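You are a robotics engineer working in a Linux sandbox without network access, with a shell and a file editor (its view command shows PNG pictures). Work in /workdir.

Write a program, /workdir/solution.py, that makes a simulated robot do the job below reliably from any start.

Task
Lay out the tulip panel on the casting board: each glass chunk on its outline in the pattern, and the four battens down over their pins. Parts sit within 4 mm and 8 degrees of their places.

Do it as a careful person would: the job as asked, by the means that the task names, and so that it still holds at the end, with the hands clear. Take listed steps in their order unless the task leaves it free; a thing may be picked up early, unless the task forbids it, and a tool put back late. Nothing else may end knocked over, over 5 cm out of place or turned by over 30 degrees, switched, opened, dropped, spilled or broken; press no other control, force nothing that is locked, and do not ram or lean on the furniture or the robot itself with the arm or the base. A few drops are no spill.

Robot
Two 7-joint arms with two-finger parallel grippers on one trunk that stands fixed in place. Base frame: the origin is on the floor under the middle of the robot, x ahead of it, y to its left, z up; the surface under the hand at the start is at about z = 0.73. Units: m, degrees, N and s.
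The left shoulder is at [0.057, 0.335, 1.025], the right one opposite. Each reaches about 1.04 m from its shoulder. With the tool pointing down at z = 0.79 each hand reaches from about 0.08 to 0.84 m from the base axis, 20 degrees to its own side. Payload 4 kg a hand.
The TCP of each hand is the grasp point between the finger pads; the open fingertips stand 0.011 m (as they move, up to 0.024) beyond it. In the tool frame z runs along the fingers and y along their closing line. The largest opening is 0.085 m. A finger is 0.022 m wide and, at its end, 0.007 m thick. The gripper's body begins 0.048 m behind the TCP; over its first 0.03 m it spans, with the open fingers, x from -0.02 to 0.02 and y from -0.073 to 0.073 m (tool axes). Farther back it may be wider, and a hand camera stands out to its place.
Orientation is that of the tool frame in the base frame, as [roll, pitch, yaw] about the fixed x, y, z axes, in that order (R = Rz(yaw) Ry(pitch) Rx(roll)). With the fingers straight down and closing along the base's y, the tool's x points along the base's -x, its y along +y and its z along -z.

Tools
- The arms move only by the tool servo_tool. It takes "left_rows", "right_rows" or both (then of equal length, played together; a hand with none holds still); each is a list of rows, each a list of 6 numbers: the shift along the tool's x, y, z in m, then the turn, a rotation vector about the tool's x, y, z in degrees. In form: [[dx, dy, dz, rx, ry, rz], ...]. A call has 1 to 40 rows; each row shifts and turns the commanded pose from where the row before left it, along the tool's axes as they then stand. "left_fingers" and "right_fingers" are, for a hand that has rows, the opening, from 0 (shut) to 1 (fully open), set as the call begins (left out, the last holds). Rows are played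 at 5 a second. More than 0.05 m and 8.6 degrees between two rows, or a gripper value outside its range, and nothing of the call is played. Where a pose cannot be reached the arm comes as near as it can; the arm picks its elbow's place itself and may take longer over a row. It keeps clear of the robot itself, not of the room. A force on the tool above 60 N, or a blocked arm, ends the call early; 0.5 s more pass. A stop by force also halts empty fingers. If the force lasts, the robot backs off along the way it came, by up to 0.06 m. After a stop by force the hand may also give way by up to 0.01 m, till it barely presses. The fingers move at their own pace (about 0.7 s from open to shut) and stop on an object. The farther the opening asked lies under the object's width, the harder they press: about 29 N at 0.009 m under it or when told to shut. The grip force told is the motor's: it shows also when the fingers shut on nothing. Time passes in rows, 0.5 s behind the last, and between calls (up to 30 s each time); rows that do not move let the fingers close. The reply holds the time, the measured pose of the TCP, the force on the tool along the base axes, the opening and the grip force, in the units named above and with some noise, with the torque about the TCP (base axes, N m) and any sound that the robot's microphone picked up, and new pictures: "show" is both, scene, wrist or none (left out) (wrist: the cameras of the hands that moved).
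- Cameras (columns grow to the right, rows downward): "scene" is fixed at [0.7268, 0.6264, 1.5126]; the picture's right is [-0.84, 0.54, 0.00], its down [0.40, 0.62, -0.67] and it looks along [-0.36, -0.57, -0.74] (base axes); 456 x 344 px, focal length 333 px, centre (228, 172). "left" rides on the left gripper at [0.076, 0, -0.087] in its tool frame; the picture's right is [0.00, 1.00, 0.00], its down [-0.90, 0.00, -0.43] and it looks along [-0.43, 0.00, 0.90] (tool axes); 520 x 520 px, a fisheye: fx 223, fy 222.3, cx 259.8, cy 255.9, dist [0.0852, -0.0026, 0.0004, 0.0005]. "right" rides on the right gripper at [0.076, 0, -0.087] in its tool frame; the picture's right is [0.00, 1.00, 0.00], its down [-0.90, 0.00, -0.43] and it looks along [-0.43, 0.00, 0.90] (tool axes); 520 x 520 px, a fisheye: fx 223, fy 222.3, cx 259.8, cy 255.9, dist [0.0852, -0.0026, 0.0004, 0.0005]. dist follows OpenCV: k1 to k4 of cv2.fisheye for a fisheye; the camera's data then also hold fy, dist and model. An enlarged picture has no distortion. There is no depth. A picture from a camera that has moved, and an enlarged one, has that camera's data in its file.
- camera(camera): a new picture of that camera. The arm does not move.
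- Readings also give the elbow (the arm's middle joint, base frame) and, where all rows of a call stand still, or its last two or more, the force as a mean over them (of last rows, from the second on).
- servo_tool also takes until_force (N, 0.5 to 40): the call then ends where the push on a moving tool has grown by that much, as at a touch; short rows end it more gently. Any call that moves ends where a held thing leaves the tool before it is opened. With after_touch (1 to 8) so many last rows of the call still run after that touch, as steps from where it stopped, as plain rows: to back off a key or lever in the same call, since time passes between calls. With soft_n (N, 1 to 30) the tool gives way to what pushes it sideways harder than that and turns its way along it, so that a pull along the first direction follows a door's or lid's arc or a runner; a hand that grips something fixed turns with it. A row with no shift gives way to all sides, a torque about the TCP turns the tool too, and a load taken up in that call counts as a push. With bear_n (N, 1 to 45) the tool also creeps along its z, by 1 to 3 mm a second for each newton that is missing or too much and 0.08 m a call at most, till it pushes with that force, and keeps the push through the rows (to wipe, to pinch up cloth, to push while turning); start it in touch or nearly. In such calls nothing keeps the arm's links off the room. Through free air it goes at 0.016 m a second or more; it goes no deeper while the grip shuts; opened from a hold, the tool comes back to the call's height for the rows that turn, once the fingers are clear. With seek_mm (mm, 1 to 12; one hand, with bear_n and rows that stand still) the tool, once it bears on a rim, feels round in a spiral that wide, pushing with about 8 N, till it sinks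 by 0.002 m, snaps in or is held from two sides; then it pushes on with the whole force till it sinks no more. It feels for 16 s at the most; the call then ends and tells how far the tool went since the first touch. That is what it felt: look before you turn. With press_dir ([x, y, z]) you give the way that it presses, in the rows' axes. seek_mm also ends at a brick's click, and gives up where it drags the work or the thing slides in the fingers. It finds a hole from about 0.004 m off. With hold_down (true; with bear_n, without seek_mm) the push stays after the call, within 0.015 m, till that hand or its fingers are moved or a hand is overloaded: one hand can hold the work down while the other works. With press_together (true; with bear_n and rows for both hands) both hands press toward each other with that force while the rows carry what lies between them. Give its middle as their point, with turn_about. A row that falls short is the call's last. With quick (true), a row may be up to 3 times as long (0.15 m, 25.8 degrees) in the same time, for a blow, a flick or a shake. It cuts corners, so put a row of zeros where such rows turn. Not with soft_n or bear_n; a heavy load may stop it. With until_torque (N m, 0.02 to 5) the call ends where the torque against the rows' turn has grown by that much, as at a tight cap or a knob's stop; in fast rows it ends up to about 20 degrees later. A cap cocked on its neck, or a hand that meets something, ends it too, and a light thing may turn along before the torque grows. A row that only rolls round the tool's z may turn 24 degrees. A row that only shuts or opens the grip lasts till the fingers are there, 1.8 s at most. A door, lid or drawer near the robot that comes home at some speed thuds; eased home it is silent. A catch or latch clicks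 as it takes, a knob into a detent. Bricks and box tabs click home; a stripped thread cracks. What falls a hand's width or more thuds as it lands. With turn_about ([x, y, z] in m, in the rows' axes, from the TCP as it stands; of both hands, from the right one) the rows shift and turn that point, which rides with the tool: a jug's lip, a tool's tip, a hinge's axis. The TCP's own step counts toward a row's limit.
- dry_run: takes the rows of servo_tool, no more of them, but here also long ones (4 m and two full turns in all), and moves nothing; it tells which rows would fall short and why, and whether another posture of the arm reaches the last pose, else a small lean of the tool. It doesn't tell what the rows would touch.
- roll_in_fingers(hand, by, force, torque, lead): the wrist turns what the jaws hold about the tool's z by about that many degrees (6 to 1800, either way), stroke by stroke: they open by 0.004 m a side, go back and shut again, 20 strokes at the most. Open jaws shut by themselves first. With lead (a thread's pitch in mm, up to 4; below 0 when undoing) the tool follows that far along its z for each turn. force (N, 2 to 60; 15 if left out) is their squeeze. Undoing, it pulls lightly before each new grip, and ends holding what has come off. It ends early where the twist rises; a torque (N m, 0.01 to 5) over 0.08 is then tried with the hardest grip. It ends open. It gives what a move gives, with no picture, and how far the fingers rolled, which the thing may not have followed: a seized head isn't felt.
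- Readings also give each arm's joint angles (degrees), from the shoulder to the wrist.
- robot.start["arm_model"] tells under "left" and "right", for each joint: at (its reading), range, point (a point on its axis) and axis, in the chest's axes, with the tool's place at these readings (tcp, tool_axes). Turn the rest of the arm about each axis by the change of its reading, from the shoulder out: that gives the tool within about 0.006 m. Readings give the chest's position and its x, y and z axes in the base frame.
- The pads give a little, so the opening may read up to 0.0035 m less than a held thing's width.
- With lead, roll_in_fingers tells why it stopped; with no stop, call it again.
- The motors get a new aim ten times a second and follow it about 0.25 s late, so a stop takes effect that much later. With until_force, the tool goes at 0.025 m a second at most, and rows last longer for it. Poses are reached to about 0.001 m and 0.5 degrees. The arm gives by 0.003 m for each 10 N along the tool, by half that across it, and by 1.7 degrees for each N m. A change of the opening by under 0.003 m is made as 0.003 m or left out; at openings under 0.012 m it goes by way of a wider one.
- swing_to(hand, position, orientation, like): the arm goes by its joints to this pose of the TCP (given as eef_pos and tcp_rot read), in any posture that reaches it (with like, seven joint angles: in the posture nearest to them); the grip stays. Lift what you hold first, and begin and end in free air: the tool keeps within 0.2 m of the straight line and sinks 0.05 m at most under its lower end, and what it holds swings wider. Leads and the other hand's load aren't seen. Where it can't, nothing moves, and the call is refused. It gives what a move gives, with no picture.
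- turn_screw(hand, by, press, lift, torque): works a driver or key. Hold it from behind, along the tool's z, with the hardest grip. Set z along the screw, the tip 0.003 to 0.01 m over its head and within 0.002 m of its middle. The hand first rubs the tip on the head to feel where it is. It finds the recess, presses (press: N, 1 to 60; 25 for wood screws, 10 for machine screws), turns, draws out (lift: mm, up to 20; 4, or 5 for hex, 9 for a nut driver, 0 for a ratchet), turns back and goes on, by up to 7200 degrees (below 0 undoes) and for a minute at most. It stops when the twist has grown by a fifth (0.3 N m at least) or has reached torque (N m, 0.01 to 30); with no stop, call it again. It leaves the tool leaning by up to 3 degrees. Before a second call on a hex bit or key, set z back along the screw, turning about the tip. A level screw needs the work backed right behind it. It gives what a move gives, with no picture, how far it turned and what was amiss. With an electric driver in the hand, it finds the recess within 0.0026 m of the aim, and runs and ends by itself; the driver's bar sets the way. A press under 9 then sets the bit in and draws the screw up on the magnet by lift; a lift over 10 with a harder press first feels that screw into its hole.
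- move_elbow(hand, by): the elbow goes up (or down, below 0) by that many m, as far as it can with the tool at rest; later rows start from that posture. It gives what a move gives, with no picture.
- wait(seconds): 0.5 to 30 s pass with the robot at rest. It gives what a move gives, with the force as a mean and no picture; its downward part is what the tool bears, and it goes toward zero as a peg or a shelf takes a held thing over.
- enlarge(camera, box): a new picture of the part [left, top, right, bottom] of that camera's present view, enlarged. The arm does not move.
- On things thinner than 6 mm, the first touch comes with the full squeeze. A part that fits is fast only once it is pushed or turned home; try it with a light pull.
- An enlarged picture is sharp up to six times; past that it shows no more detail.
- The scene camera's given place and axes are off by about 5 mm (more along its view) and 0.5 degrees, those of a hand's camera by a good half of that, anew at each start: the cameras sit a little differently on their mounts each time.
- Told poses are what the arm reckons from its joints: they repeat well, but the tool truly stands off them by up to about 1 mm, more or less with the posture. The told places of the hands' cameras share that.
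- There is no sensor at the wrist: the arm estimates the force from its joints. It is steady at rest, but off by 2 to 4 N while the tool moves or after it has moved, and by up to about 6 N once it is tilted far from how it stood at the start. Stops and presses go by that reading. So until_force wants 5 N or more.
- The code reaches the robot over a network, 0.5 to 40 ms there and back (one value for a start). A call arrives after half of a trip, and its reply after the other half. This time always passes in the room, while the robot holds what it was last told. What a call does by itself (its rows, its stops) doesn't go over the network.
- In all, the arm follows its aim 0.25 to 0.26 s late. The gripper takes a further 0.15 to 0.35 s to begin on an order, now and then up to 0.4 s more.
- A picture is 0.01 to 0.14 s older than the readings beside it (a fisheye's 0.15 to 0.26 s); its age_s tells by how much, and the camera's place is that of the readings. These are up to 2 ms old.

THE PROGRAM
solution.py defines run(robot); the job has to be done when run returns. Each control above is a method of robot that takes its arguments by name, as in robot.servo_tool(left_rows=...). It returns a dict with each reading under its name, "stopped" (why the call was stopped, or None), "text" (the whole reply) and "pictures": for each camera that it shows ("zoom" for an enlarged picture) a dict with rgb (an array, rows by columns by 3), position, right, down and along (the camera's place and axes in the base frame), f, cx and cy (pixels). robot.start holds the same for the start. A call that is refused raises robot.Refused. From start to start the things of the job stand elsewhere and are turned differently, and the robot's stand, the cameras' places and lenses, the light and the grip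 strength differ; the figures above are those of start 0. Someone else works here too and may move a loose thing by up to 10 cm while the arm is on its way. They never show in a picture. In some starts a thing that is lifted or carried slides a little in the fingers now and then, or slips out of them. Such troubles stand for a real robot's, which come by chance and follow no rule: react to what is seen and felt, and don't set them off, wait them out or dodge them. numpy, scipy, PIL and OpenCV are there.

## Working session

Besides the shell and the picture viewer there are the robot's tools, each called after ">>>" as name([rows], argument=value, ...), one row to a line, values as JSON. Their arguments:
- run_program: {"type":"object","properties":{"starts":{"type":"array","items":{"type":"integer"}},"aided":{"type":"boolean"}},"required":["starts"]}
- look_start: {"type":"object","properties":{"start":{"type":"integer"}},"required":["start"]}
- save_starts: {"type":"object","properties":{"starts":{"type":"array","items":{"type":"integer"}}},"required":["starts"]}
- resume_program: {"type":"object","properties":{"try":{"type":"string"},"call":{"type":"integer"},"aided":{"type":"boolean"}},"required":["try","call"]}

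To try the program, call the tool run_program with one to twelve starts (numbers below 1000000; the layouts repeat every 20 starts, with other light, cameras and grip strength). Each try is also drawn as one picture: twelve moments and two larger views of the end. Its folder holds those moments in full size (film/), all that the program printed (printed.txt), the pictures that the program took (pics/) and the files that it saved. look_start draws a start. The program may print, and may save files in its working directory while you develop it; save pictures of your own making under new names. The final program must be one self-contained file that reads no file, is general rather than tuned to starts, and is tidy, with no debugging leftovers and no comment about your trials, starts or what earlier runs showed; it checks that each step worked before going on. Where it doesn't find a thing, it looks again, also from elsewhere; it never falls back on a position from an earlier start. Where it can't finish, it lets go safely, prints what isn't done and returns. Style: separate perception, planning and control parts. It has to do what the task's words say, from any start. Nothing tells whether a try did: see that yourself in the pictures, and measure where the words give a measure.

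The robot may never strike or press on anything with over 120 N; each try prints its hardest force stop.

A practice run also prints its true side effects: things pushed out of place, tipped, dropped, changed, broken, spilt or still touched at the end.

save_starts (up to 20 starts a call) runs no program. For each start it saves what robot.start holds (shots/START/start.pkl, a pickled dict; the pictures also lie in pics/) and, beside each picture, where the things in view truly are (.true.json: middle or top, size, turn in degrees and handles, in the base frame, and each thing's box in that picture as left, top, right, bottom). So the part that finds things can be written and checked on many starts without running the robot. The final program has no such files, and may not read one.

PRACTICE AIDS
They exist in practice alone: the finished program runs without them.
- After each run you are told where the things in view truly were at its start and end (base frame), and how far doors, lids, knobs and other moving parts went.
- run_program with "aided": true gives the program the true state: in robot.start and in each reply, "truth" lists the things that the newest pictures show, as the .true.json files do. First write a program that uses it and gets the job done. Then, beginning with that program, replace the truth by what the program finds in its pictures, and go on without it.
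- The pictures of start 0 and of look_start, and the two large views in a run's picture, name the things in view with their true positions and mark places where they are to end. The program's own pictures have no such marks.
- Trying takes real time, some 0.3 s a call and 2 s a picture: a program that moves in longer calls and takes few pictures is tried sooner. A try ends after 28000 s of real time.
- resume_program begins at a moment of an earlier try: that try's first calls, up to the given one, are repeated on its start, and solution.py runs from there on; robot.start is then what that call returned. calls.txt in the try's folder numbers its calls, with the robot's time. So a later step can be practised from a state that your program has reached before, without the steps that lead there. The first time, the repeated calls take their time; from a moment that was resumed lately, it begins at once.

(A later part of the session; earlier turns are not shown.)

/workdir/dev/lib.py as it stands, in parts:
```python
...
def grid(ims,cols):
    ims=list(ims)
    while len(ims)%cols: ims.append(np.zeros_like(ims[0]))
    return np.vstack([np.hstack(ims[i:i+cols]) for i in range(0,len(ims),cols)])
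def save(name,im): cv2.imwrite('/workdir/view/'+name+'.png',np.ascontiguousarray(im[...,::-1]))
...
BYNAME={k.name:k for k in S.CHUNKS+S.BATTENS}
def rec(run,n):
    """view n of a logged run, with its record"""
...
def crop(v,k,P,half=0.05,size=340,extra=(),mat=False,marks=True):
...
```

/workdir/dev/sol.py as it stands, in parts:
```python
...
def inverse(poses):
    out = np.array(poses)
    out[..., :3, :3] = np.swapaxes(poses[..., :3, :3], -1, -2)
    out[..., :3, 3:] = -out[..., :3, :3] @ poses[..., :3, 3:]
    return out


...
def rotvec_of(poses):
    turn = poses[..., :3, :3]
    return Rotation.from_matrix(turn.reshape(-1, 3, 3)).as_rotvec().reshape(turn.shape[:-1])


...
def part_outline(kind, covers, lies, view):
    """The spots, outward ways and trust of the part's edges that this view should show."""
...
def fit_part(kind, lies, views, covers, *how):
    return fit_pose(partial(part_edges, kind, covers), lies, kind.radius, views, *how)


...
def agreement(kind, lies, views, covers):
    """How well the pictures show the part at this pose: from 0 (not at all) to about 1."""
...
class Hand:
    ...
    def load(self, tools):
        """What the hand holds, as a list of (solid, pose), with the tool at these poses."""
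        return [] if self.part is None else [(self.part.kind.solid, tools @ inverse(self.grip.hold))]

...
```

```bash
cd /workdir/dev; cat > t1.py <<'E'
from t_study import *
ims=[]
for run in ('011_start0','011_start1'):
    N=len(glob.glob(f'/workdir/runs/{run}/views/*')); line=[]; seen=set()
    for n in range(15,N+1):
        v=rec(run,n)
        if v.d['stack'][-1]!='put_home': continue
        k=BYNAME[v.d['load'][0]]; P=v.load[0][1]; T=v.d['tool']
        if (k.name,round(v.d['load'][1][0,3],3)) in seen: continue
        seen.add((k.name,round(v.d['load'][1][0,3],3)))
        out=[]
        for fr in ([1,0,1,0,1,0],[1,0,0,0,0,0]):
            Q=S.fit_part(k,P,[v],(),S.FINE,np.array(fr),T[:3,:3]); D=S.inverse(T)@Q@S.inverse(P)@T
            out.append(f"{((Q-P)[:3,3]@T[:3,:3]*1000).round(1)} {np.degrees(S.rotvec_of(D))[1]:.1f} {S.agreement(k,Q,[v],()):.2f}")
        print(run[-1],n,k.name,round(S.part_outline(k,(),P,v)[2].sum()),' | '.join(out))
        if run=='011_start1' and len(ims)<12: ims.append(crop(v,k,P,min(k.radius*1.3,0.1),370))
save('a',grid(ims,4))
E
python t1.py
```

```text
0 18 pink chunk 29 [-5.5  0.   2. ] -4.3 0.63 | [-4.7 -0.   0. ] 0.0 0.70
0 25 orange chunk 29 [-0.4 -0.   1.7] -1.2 0.41 | [ 0.6 -0.   0. ] -0.0 0.37
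0 30 red chunk 31 [-0.7 -0.   2. ] -0.1 0.82 | [ 0.7 -0.   0. ] -0.0 0.77
0 35 blue chunk 39 [-0.3 -0.   1.5] 0.4 0.61 | [ 0.8 -0.   0. ] -0.0 0.56
0 43 yellow chunk 19 [-4.5  0.   3.5] 5.3 0.65 | [-1.4 -0.  -0. ] -0.0 0.58
0 48 cream chunk 29 [-2.5  0.   5.9] -7.8 0.40 | [-0.3  0.  -0. ] 0.0 0.42
0 53 green chunk 22 [-5.7 -0.   4.7] -1.2 0.40 | [-2. -0. -0.] -0.0 0.41
0 58 teal chunk 36 [-2.2 -0.   4.3] -0.2 0.51 | [ 1. -0.  0.] 0.0 0.32
0 63 brown chunk 31 [-1.7 -0.   2.1] -1.1 0.61 | [-0.3  0.   0. ] -0.0 0.53
0 83 purple chunk 38 [ 0.4 -0.   0.3] -1.9 0.47 | [0.2 0.  0. ] 0.0 0.47
0 97 green chunk 38 [-0.6  0.   3.9] -1.5 0.62 | [ 0.9 -0.  -0. ] -0.0 0.52
0 115 short batten 37 [ 0.5 -0.   2.1] 1.8 0.76 | [0.2 0.  0. ] -0.0 0.75
0 120 short batten 54 [-0. -0.  0.] -0.5 0.70 | [-0.1 -0.   0. ] -0.0 0.70
0 128 long batten 35 [ 0.3 -0.   2.2] 0.7 0.86 | [0.1 0.  0. ] 0.0 0.89
0 155 long batten 33 [1.1 0.  3. ] 0.2 0.99 | [-0.  0.  0.] 0.0 0.97
1 18 pink chunk 29 [-6.7 -0.   2.5] -2.3 0.61 | [-5.2  0.  -0. ] 0.0 0.58
1 30 orange chunk 28 [ 1.2 -0.   0.7] -2.7 0.62 | [ 1.3 -0.   0. ] -0.0 0.60
1 35 red chunk 22 [-2.5 -0.  -0.6] -0.6 0.55 | [-3.1  0.   0. ] 0.0 0.57
1 40 blue chunk 39 [ 0.6 -0.   0.3] 0.6 0.74 | [ 0.9 -0.   0. ] -0.0 0.74
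1 45 yellow chunk 20 [-3.6  0.   5.3] 8.9 0.61 | [ 0.9 -0.  -0. ] -0.0 0.45
1 50 cream chunk 28 [0.7 0.  0.7] -0.6 0.57 | [ 1.  0. -0.] -0.0 0.58
1 55 green chunk 18 [-5.4  0.   4.5] -6.8 0.40 | [-3.3 -0.  -0. ] -0.0 0.37
1 60 teal chunk 31 [-7.8 -0.   8.1] -7.8 0.26 | [-2.5  0.   0. ] 0.0 0.28
1 65 brown chunk 35 [ 2.1  0.  -0.1] -4.0 0.34 | [ 0.9  0.  -0. ] -0.0 0.34
1 126 brown chunk 35 [-0.3 -0.  -1.6] 0.7 0.38 | [-1.3  0.   0. ] -0.0 0.43
1 131 purple chunk 32 [ 0.6 -0.   0.2] -0.1 0.52 | [ 0.8 -0.  -0. ] 0.0 0.53
1 138 purple chunk 30 [ 0.7 -0.  -0.3] 0.2 0.60 | [0.6 0.  0. ] -0.0 0.59
1 163 green chunk 12 [-13.6   0.    8.2] -2.1 0.45 | [-9.1 -0.   0. ] -0.0 0.22
1 223 teal chunk 26 [1.6 0.  4.2] 4.6 0.34 | [ 0.2 -0.   0. ] 0.0 0.33
1 230 short batten 40 [-0.1 -0.   3.5] 0.4 0.51 | [ 0. -0.  0.] -0.0 0.51
1 235 short batten 61 [-0.3 -0.  -0.2] -0.2 0.94 | [-0.2 -0.   0. ] 0.0 0.93
1 240 long batten 36 [ 0.1 -0.  -1.6] -1.3 1.02 | [ 0.2  0.  -0. ] 0.0 1.00
1 254 long batten 36 [ 0.4 -0.   0.2] 0.6 1.03 | [ 0.5 -0.   0. ] -0.0 1.02
1 266 long batten 36 [-0.9 -0.   1.6] -0.0 0.98 | [-0.8  0.   0. ] 0.0 0.97
```

View /workdir/view/a.png

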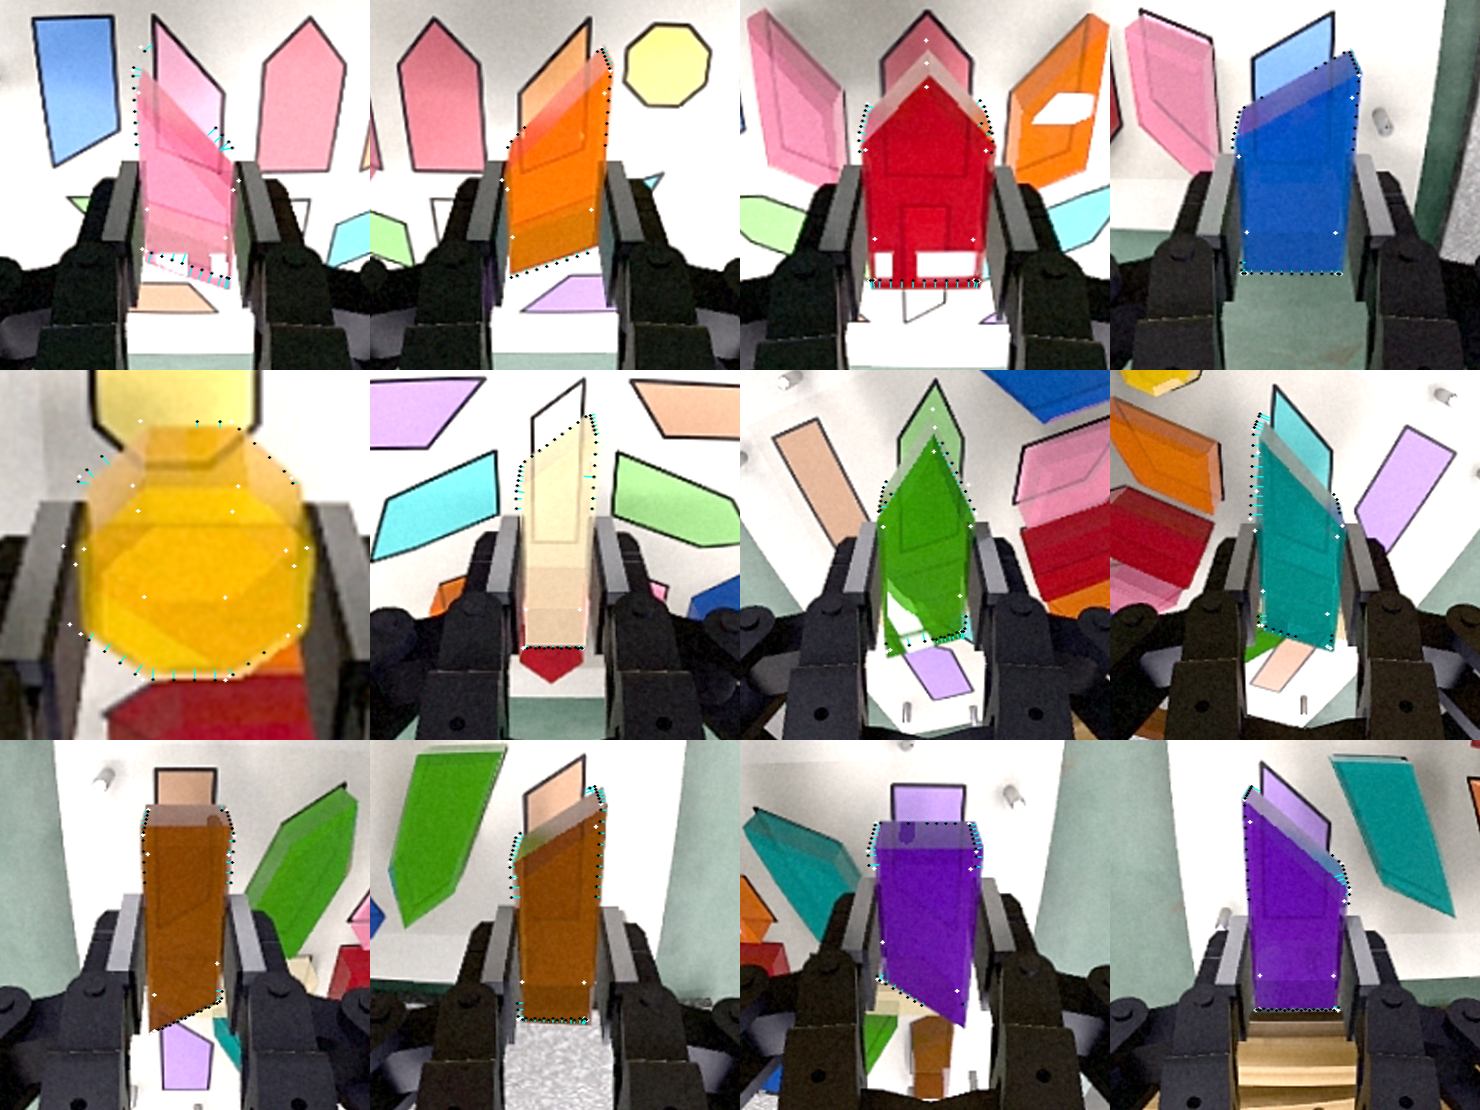

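```bash
cd /workdir; ls; wc -l src/*; cat src/a_model.py src/b_view.py
```

```text
dev
pics
runs
shots
solution.py
src
start0
view
  316 src/a_model.py
  176 src/b_view.py
  248 src/c_parts.py
   99 src/c_plate.py
   86 src/c_track.py
  116 src/d_motion.py
  255 src/e_plan.py
  160 src/f_control.py
  277 src/g_job.py
 1733 total
"""Lay out the tulip panel: ten glass chunks on their outlines, then four battens over their pins.

The file has five parts: the shapes of the job, perception, planning, control, and the job itself.
Lengths are in metres and angles in radians unless a name says otherwise. A pose is a 4 x 4 matrix;
most helpers also take stacks of poses or points.
"""
from dataclasses import dataclass, field
from functools import cache, partial
from itertools import accumulate, permutations, product
from typing import NamedTuple

import cv2
import numpy as np
from scipy.optimize import least_squares
from scipy.spatial.transform import Rotation

MM = 0.001
DEG = np.pi / 180
UP = np.array([0.0, 0.0, 1.0])
HANDS = ("left", "right")


# ======================================================================================
# Shapes: poses, convex solids, the panel, its parts and the gripper
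# ======================================================================================

def pose(position=(0, 0, 0), rotvec=(0, 0, 0)):
    """The pose, or stack of poses, with this origin and rotation vector."""
    position, rotvec = np.broadcast_arrays(np.asarray(position, float), np.asarray(rotvec, float))
    out = np.zeros(position.shape[:-1] + (4, 4))
    turn = Rotation.from_rotvec(rotvec.reshape(-1, 3).copy()).as_matrix()
    out[..., :3, :3] = turn.reshape(position.shape + (3,))
    out[..., :3, 3] = position
    out[..., 3, 3] = 1
    return out


def frame(origin, x_axis, y_axis):
    """The pose whose x and y axes point (as nearly as they can) the given ways."""
    x_axis = unit(np.asarray(x_axis, float))
    z_axis = unit(np.cross(x_axis, y_axis))
    out = pose(origin)
    out[:3, :3] = np.column_stack([x_axis, np.cross(z_axis, x_axis), z_axis])
    return out


def inverse(poses):
    out = np.array(poses)
    out[..., :3, :3] = np.swapaxes(poses[..., :3, :3], -1, -2)
    out[..., :3, 3:] = -out[..., :3, :3] @ poses[..., :3, 3:]
    return out


def carry(poses, points):
    """Points (n, 3) given in a frame, or in each of a stack of frames, in the outer frame."""
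    return points @ np.swapaxes(poses[..., :3, :3], -1, -2) + poses[..., None, :3, 3]


def shifted(poses, offset):
    """The poses moved by an offset along the outer frame's axes."""
    out = np.array(poses)
    out[..., :3, 3] += offset
    return out


def turned(poses, rotvec):
    """The poses turned where they stand, about the outer frame's axes."""
    out = pose(rotvec=rotvec) @ poses
    out[..., :3, 3] = poses[..., :3, 3]
    return out


def rotvec_of(poses):
    turn = poses[..., :3, :3]
    return Rotation.from_matrix(turn.reshape(-1, 3, 3)).as_rotvec().reshape(turn.shape[:-1])


def angle_between(a, b):
    return np.linalg.norm(rotvec_of(inverse(a) @ b), axis=-1)


def yaw_of(poses):
    return np.arctan2(poses[..., 1, 0], poses[..., 0, 0])


def unit(vectors):
    return vectors / np.maximum(np.linalg.norm(vectors, axis=-1, keepdims=True), 1e-12)


def wrapped(angle):
    return (angle + np.pi) % (2 * np.pi) - np.pi


def at_height(points, z):
    return np.column_stack([points, np.full(len(points), z)])


def rectangle(length, width):
    return np.array([(-1, -1), (1, -1), (1, 1), (-1, 1)]) * (length / 2, width / 2)


def along_polygon(corners, spacing, trim=0.0):
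    """Evenly spaced points on an anticlockwise polygon's sides, with the outward normals."""
    points, normals = [], []
    for a, b in zip(corners, np.roll(corners, -1, 0)):
        length = np.linalg.norm(b - a)
        way = (b - a) / length
        count = max(2, int((length - 2 * trim) / spacing) + 1)
        points.append(a + np.linspace(trim, length - trim, count)[:, None] * way)
        normals.append(np.tile([way[1], -way[0]], (count, 1)))
    return np.vstack(points), np.vstack(normals)


class Prism:
    """A convex solid: an anticlockwise polygon drawn out along z from `low` to `high`.

    A `chamfer` (height, smaller polygon) takes off the top edges. The faces are numbered:
    bottom, top, sides, chamfers.
    """

    def __init__(self, outline, low, high, chamfer=None):
        self.outline = outline = np.asarray(outline, float)
        rings = [at_height(outline, low), at_height(outline, high)]
        if chamfer is not None:
            rings[1:] = at_height(outline, high - chamfer[0]), at_height(chamfer[1], high)
        n = len(outline)
        self.corners = np.vstack(rings)
        self.normals = np.vstack([-UP, UP, *(unit(np.cross(np.roll(lower, -1, 0) - lower, upper - lower))
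                                            for lower, upper in zip(rings, rings[1:]))])
        self.offsets = (self.corners @ self.normals.T).max(0)
        edges = []  # Each as (corner, corner, face, face).
        for ring, i in product(range(len(rings)), range(n)):
            here, after, is_last = ring * n + i, ring * n + (i + 1) % n, ring == len(rings) - 1
            edges.append((here, after, 2 + here - n if ring else 0, 1 if is_last else 2 + here))
            if not is_last:
                edges.append((after, after + n, 2 + here, 2 + after))
        self.edges = np.array(edges)
        # Planes that touch the edges keep distances from shrinking round sharp corners.
        bevels = unit(self.normals[self.edges[:, 2]] + self.normals[self.edges[:, 3]])
        self._planes = np.vstack([self.normals, bevels])
        self._reach = (self.corners @ self._planes.T).max(0)

    def distance(self, points):
        """How far the hull of the points (n, 3) lies outside; never more than the true gap."""
        return ((points @ self._planes.T).min(-2) - self._reach).max(-1)

    def edge_points(self, spacing):
        ends = self.corners[self.edges[:, :2]]
        return np.vstack([np.linspace(a, b, int(np.linalg.norm(b - a) / spacing) + 2)
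                          for a, b in ends])

    def hides(self, eye, points, margin):
        """Which of the points lie behind or in the solid, grown by `margin`, seen from `eye`."""
        start = self._planes @ eye - self._reach - margin
        rate = (points - eye) @ self._planes.T
        crossing = -start / np.where(np.abs(rate) < 1e-12, 1e-12, rate)
        enters = np.where(rate < 0, crossing, 0).max(-1)
        leaves = np.where(rate >= 0, crossing, 1).min(-1)
        return enters < leaves


def box(*ranges_mm):
    (x0, x1), (y0, y1), heights = np.array(ranges_mm) * MM
    return Prism([(x0, y0), (x1, y0), (x1, y1), (x0, y1)], *heights)


def gap(these, those):
    """The least distance between two lists of (solid, pose); the poses may be stacks."""
    least = 1.0
    for (a, a_lies), (b, b_lies) in product(these, those):
        b_in_a = inverse(a_lies) @ b_lies
        least = np.minimum(least, np.maximum(a.distance(carry(b_in_a, b.corners)),
                                             b.distance(carry(inverse(b_in_a), a.corners))))
    return least


def lowest(pieces):
    """The height of the lowest corner in a list of (solid, pose); the poses may be stacks."""
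    return np.min([carry(lies, solid.corners)[..., 2].min(-1) for solid, lies in pieces], axis=0)


# The panel. The board's frame has its origin in the middle of the top face and the tulip upright
# along y. The outlines are in millimetres.
OUTLINES = {
    "pink": [(-31, 12), (-31, 48), (-57, 78), (-57, 24)],
    "orange": [(31, 12), (57, 24), (57, 78), (31, 48)],
    "red": [(-16, 12), (16, 12), (16, 60), (0, 78), (-16, 60)],
    "blue": [(-102, 14), (-72, 32), (-72, 78), (-102, 78)],
    "yellow": [(88 + 17.5 * np.cos(a), 60 + 17.5 * np.sin(a))
               for a in np.arange(22.5, 360, 45) * DEG],
    "cream": [(-10, -78), (10, -62), (10, -3), (-10, -3)],
    "green": [(-25, -48), (-25, -18), (-70, 0), (-98, -2), (-80, -26)],
    "teal": [(25, -48), (76, -24), (92, 12), (66, 2), (25, -18)],
    "brown": [(-102, -78), (-28, -78), (-44, -55), (-102, -55)],
    "purple": [(28, -78), (102, -78), (102, -49), (54, -49)],
}
TABLE_Z = 0.73
TRAY_HEIGHT = 10 * MM
BOARD_HEIGHT, BOARD_BEVEL = 18 * MM, 0.75 * MM
BOARD = Prism(rectangle(288 * MM, 236 * MM), -BOARD_HEIGHT, 0)
PIN_HEIGHT = 16 * MM
PIN = Prism(rectangle(6 * MM, 6 * MM), 0, PIN_HEIGHT)
GLASS_HEIGHT, CHAMFER, TOP_SCALE = 22 * MM, 3 * MM, 0.88
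MARK_SPACING = 3 * MM
BATTEN_WIDTH, BATTEN_HEIGHT, HOLE_RADIUS = 20 * MM, 24 * MM, 3.75 * MM


class Kind:
    """A sort of part. Its frame sits at its centre of mass, with z up as it lies on the board."""

    def __init__(self, name, colour, solid, places, symmetries=(), holes=()):
        self.name, self.colour, self.solid = name, colour, solid
        self.height = height = solid.offsets[:2].sum()
        self.places = [shifted(place, UP * height / 2) for place in places]
        self.symmetries = pose(rotvec=[(0, 0, 0), *symmetries])
        self.holes = np.array(holes, float).reshape(-1, 3)
        self.is_batten = len(holes) > 0
        self.radius = np.linalg.norm(self.solid.corners, axis=1).max()
        sides = np.roll(solid.outline, -1, 0) - solid.outline
        self.lengthwise = unit(np.r_[max(sides, key=np.linalg.norm), 0])
        self.rests, self.marks = self._rests(), self._marks()

    def _rests(self):
        """The different ways in which the part can lie on a level floor at z = 0."""
        rests = []
        for normal, height in zip(self.solid.normals, self.solid.offsets):
            side = np.cross(normal, (1, 0.1, 0.01))
            rest = shifted(inverse(frame((0, 0, 0), side, np.cross(side, normal))), UP * height)
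            stable = self.solid.distance(normal[None] * height) < 1e-6
            known = any((rest @ self.symmetries)[:, 2, :3].dot(other[2, :3]).max() > 0.999
                        for other in rests)
            if stable and height < 22 * MM and not known:
                rests.append(rest)
        return rests

    def _marks(self):
        """Points on the edges and round the holes, with the edge's way and its two faces at each.

        Seen from outside, the first face lies to the right of the way.
        """
        marks = []
        for a, b, *faces in self.solid.edges:
            a, b = self.solid.corners[[a, b]]
            count = min(round(np.linalg.norm(b - a) / MARK_SPACING), 24)
            way = unit(np.cross(*self.solid.normals[faces[::-1]]))
            marks += [(a + (i + 0.5) / count * (b - a), way, faces) for i in range(count)]
        for hole, face, angle in product(self.holes, (0, 1), np.arange(12) * 30 * DEG):
            spoke = np.array([np.cos(angle), np.sin(angle), 0])
            marks.append((hole + spoke * HOLE_RADIUS + self.solid.normals[face] * self.height / 2,
                          np.cross(self.solid.normals[face], spoke), (face, face)))
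        return [np.array(column) for column in zip(*marks)]

    def nearest_alike(self, lies, other):
        """Of the poses that look the same as `lies`, the one turned most like `other`."""
        alike = lies @ self.symmetries
        return alike[np.argmin(angle_between(alike, other))]

    def apart(self, a, b):
        """The distance and the angle between two poses of the part."""
        return np.linalg.norm(a[:3, 3] - b[:3, 3]), angle_between(self.nearest_alike(a, b), b)


def glass_kind(colour):
    outline = np.array(OUTLINES[colour], float)
    moments = cv2.moments(outline.astype(np.float32))
    centre = np.array([moments["m10"], moments["m01"]]) / moments["m00"]
    symmetries = []
    if colour == "yellow":
        symmetries = [UP * a for a in np.arange(45, 360, 45) * DEG]
        symmetries += [(np.pi * np.cos(a), np.pi * np.sin(a), 0) for a in np.arange(8) * np.pi / 8]
    elif colour == "red":
        symmetries = [(0, np.pi, 0)]
    outline = (outline - centre) * MM
    solid = Prism(outline, -GLASS_HEIGHT / 2, GLASS_HEIGHT / 2, (CHAMFER, outline * TOP_SCALE))
    return Kind(colour + " chunk", colour, solid, [pose([*centre * MM, 0])], symmetries)


def batten_kind(name, length, hole, middle, yaw):
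    places = [pose(side * np.array([*middle, 0]), UP * yaw) for side in (1, -1)]
    solid = Prism(rectangle(length, BATTEN_WIDTH), -BATTEN_HEIGHT / 2, BATTEN_HEIGHT / 2)
    return Kind(name, "wood", solid, places, np.eye(3) * np.pi, [(-hole, 0, 0), (hole, 0, 0)])


CHUNKS = [glass_kind(colour) for colour in OUTLINES]
BATTENS = [batten_kind("long batten", 264 * MM, 100 * MM, (0, 97 * MM), 0),
           batten_kind("short batten", 172 * MM, 55 * MM, (122 * MM, 0), np.pi / 2)]
PIN_FEET = np.vstack([carry(place, kind.holes) * (1, 1, 0)
                      for kind in BATTENS for place in kind.places])


def pins(board):
    return [(PIN, board @ pose(foot)) for foot in PIN_FEET]


# The gripper. A finger's frame sits on the inner edge of its tip; the rest is in the tool frame.
FULL_OPENING = 85.3 * MM
PAD_WIDTH, PAD_LENGTH = 22 * MM, 37 * MM
FINGER = [box((-11, 11), (0, 7.5), (-38, 0)), box((-8, 8), (7, 13.2), (-40, -5.8)),
          box((-15, 15), (0, 22), (-46, -39)), box((-19, 19), (-2, 38), (-74, -44))]
PALM = box((-20, 20), (-73, 73), (-100, -48))
WRIST = [box((-55, 38), (-40, 40), (-145, -82)), box((38, 101), (-18, 18), (-125, -80)),
         box((-46, 88), (-50, 50), (-180, -140)), box((-46, 46), (-46, 46), (-330, -180))]
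CAMERA_ON_TOOL = frame((0.076, 0, -0.087), (0, 1, 0), (-0.902, 0, -0.431))


def tip_reach(opening):
    """How far the fingertips stand beyond the TCP: they swing on links."""
    link = 57.2 * MM
    return 24 * MM - link * (1 - np.sqrt(1 - (opening / 2 / link - 0.092) ** 2))


def gripper(tools, openings, rest=(PALM, *WRIST)):
    """The hand as a list of (solid, pose), for one tool pose and opening or for stacks of them."""
    finger = pose(np.stack([0 * openings, openings / 2, tip_reach(openings)], -1))
    fingers = [tools @ finger, tools @ pose(rotvec=UP * np.pi) @ finger]
    return [*product(FINGER, fingers), *((solid, tools) for solid in rest)]


# ======================================================================================
# Perception
# ======================================================================================

class View:
    """One picture, with its lens, its camera's place, and the solids of the hand that holds it."""

    def __init__(self, picture, camera, hand=()):
        self.rgb = picture["rgb"]
        self.focal = np.array([picture["f"], picture.get("fy", picture["f"])])
        self.bend = picture["dist"] if picture.get("model") == "fisheye" else None
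        # The fisheye's centre is counted from the picture's corner, not from its first pixel.
        self.centre = np.array([picture["cx"], picture["cy"]]) - (0 if self.bend is None else 0.5)
        self.told = frame(picture["position"], picture["right"], picture["down"])
        self.camera, self.hand = camera, hand
        self.board = pose()  # Where the print lies, whose colours must not be taken for glass.
        self.cache = {}

    @property
    def pose(self):
        return self.told @ self.camera.mount

    @property
    def eye(self):
        return self.pose[:3, 3]

    def project(self, points):
        own = (points - self.eye) @ self.pose[:3, :3]
        if self.bend is None:
            return own[..., :2] / np.maximum(own[..., 2:], 1e-3) * self.focal + self.centre
        off = np.maximum(np.linalg.norm(own[..., :2], axis=-1, keepdims=True), 1e-9)
        angle = np.arctan2(off, own[..., 2:])
        angle *= 1 + angle ** 2 * np.polyval(self.bend[::-1], angle ** 2)
        return own[..., :2] / off * angle * self.focal + self.centre

    def on_level(self, points, z):
        """Where the lines of sight to the points meet the height z."""
        rays = points - self.eye
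        return self.eye + rays * (z - self.eye[2]) / np.minimum(rays[..., 2:], -1e-3)

    def pixel_size(self, point):
        return np.linalg.norm(point - self.eye) / self.focal[0]

    def shadow(self, points):
        """The mask of the convex hull of the points, as seen in this picture."""
        mask = np.zeros(self.rgb.shape[:2], np.uint8)
        pixels = np.clip(self.project(points), -2000, 2000)
        cv2.fillConvexPoly(mask, cv2.convexHull(np.round(pixels).astype(np.int32)), 1)
        return mask

    @property
    def clear(self):
        """1 where the picture shows the room; 0 on the hand itself and outside the lens's circle."""
        if "clear" not in self.cache:
            blocked = np.zeros(self.rgb.shape[:2], np.uint8)
            for solid, lies in self.hand:
                blocked |= self.shadow(carry(lies, solid.edge_points(10 * MM)))
            rim = 2 * round(self.focal[0] / 150) + 1
            blocked = cv2.dilate(blocked, np.ones((rim, rim), np.uint8))
            if self.bend is not None:
                rows, columns = np.indices(blocked.shape)
                blocked |= np.hypot(columns - self.centre[0], rows - self.centre[1]) > 252
            self.cache["clear"] = 1 - blocked.astype(np.float32)
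        return self.cache["clear"]

    def shows(self, points, covers=()):
        """Which of the points are in sight, and not behind the covers: (solid, pose) pairs."""
        shown = sample(self.clear, self.project(points)) > 0.99
        for solid, lies in covers:
            own = carry(inverse(lies), np.vstack([self.eye, points]))
            shown &= ~solid.hides(own[0], own[1:], 2 * MM)
        return shown


@dataclass
class Camera:
    """What is learnt about a camera: how far it sits off its told place, and its white."""
    mount: np.ndarray = field(default_factory=pose)
    white: np.ndarray = field(default_factory=lambda: np.ones(3))


def sample(image, pixels):
    """The image's values at sub-pixel places; zero outside it."""
    shape = pixels.shape[:-1] + image.shape[2:]
    if pixels.size == 0:
        return np.zeros(shape, image.dtype)
    grid = pixels.reshape(-1, pixels.shape[-2] if pixels.ndim > 2 else 1, 2).astype(np.float32)
    return cv2.remap(image, grid, None, cv2.INTER_LINEAR).reshape(shape)


def level_grid(low, high, step, z):
    """The middles of the cells of a level map, as (rows along y, columns along x, 3)."""
    x, y = np.meshgrid(np.arange(low[0], high[0], step), np.arange(low[1], high[1], step))
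    return np.dstack([x, y, np.full_like(x, z)])


# ---- Fitting poses to edges -----------------------------------------------------------

LINE_WIDTH = 1.8 * MM
FREE, UNTILTED, LEVEL = np.array([(1, 1, 1, 1, 1, 1), (1, 1, 1, 0, 0, 1), (1, 1, 0, 0, 0, 1)])
ROUGH, FINE = np.array([10, 6]) * MM, np.array([5, 3, 2]) * MM


class Edges(NamedTuple):
    """Where a view should show edges, and what was found there."""
    spots: np.ndarray
    across: np.ndarray  # The outward way, square to the edge and to the line of sight.
    trust: np.ndarray  # How well an edge can be expected to show, from 0 to 1.
    offset: np.ndarray  # How far across it was found.
    plain: np.ndarray  # How plainly, from 0 to 1.

    def hits(self, slack):
        """How well each edge lies at its spot, allowing for the view as a whole being a little off."""
        pull = self.across.T * self.trust * self.plain
        shift = np.linalg.solve(pull @ self.across + np.eye(3), pull @ self.offset)
        misses = self.offset - self.across @ unit(shift) * min(np.linalg.norm(shift), 1.2 * MM)
        return self.trust * self.plain * np.exp(-(misses / slack) ** 2)


def find_edges(view, spots, across, trust, reach, shade, dark_line=False):
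    """Look across each spot for a drop in `shade`, a function of pixels, or for a dark line."""
    if len(spots) == 0:
        return Edges(spots, across, trust, trust, trust)
    step = max(0.6 * view.pixel_size(spots.mean(0)), reach / 12)
    side = max(2, round(LINE_WIDTH / step)) if dark_line else 2
    count = int(reach / step) + side + 3
    offsets = np.arange(-count, count + 1) * step
    pixels = view.project(spots[:, None] + offsets[:, None] * across[:, None])
    profile = cv2.GaussianBlur(shade(pixels), (7, 1), 1.1)
    inner, middle, outer = profile[:, :-2 * side], profile[:, side:-side], profile[:, 2 * side:]
    response = np.minimum(inner, outer) - middle if dark_line else inner - outer
    before, peak, after = response[:, :-2], response[:, 1:-1], response[:, 2:]
    offsets = offsets[side + 1:-side - 1]
    nearness = np.maximum(1 - 0.4 * (offsets / reach) ** 2, 0)
    height = np.tanh(peak) * (peak >= np.maximum(before, after)) * nearness
    best = np.arange(len(spots)), height.argmax(1)
    bend = np.minimum(before - 2 * peak + after, -1e-9)[best]
    offset = offsets[best[1]] + step * np.clip((before - after)[best] / (2 * bend), -1, 1)
    is_clear = view.shows(spots + (offset + 4 * step)[:, None] * across)
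    return Edges(spots, across, trust, offset, np.clip(height[best] / 0.7, 0, 1) ** 2 * is_clear)


def fit_pose(edges_of, lies, size, views, reaches, freedom, axes=np.eye(3)):
    """Move a thing till its edges lie on those in the pictures, looked for within each reach.

    `freedom` marks the shifts and turns, along the columns of `axes`, that are allowed. Besides,
    blur may swell or shrink the shape, and each view as a whole may be off by a little.
    """
    basis = np.kron(np.eye(2), axes) * freedom * np.repeat([1, 1 / size], 3)
    for reach in reaches:
        rows, offsets, weights = [], [], []
        for view, which in zip(views, np.eye(len(views))):
            spots, across, trust, offset, plain = edges_of(lies, view, reach)
            motion = np.hstack([across, np.cross(spots - lies[:3, 3], across)]) @ basis
            rows.append(np.column_stack([motion, trust, np.kron(which, across)]))
            offsets.append(offset)
            weights.append(plain * trust * MM / max(view.pixel_size(lies[:3, 3]), 0.4 * MM))
        rows, offsets, weights = np.vstack(rows), np.hstack(offsets), np.hstack(weights)
        firmness = weights.sum() * (1 if reach > 3 * MM else 0.05) + 1
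        damping = np.diag([0.05] * 6 + [firmness] * (rows.shape[1] - 6))
        change = np.zeros(rows.shape[1])
        for tolerance in reach * np.array([1, 0.5, 0.35, 0.25]):
            pull = rows.T * weights / (1 + ((rows @ change - offsets) / tolerance) ** 2)
            change = np.linalg.solve(pull @ rows + damping, pull @ offsets)
        change = basis @ change[:6]
        lies = turned(shifted(lies, change[:3]), change[3:])
    return lies


def checked_edges(edges_of, lies, view):
    """The edges found close to where they should be, and how well each lies there."""
    slack = 0.3 * MM + 1.2 * view.pixel_size(lies[:3, 3])
    edges = edges_of(lies, view, min(1.2 * MM + 1.5 * slack, FINE[0]))
    return edges, edges.hits(slack)
```

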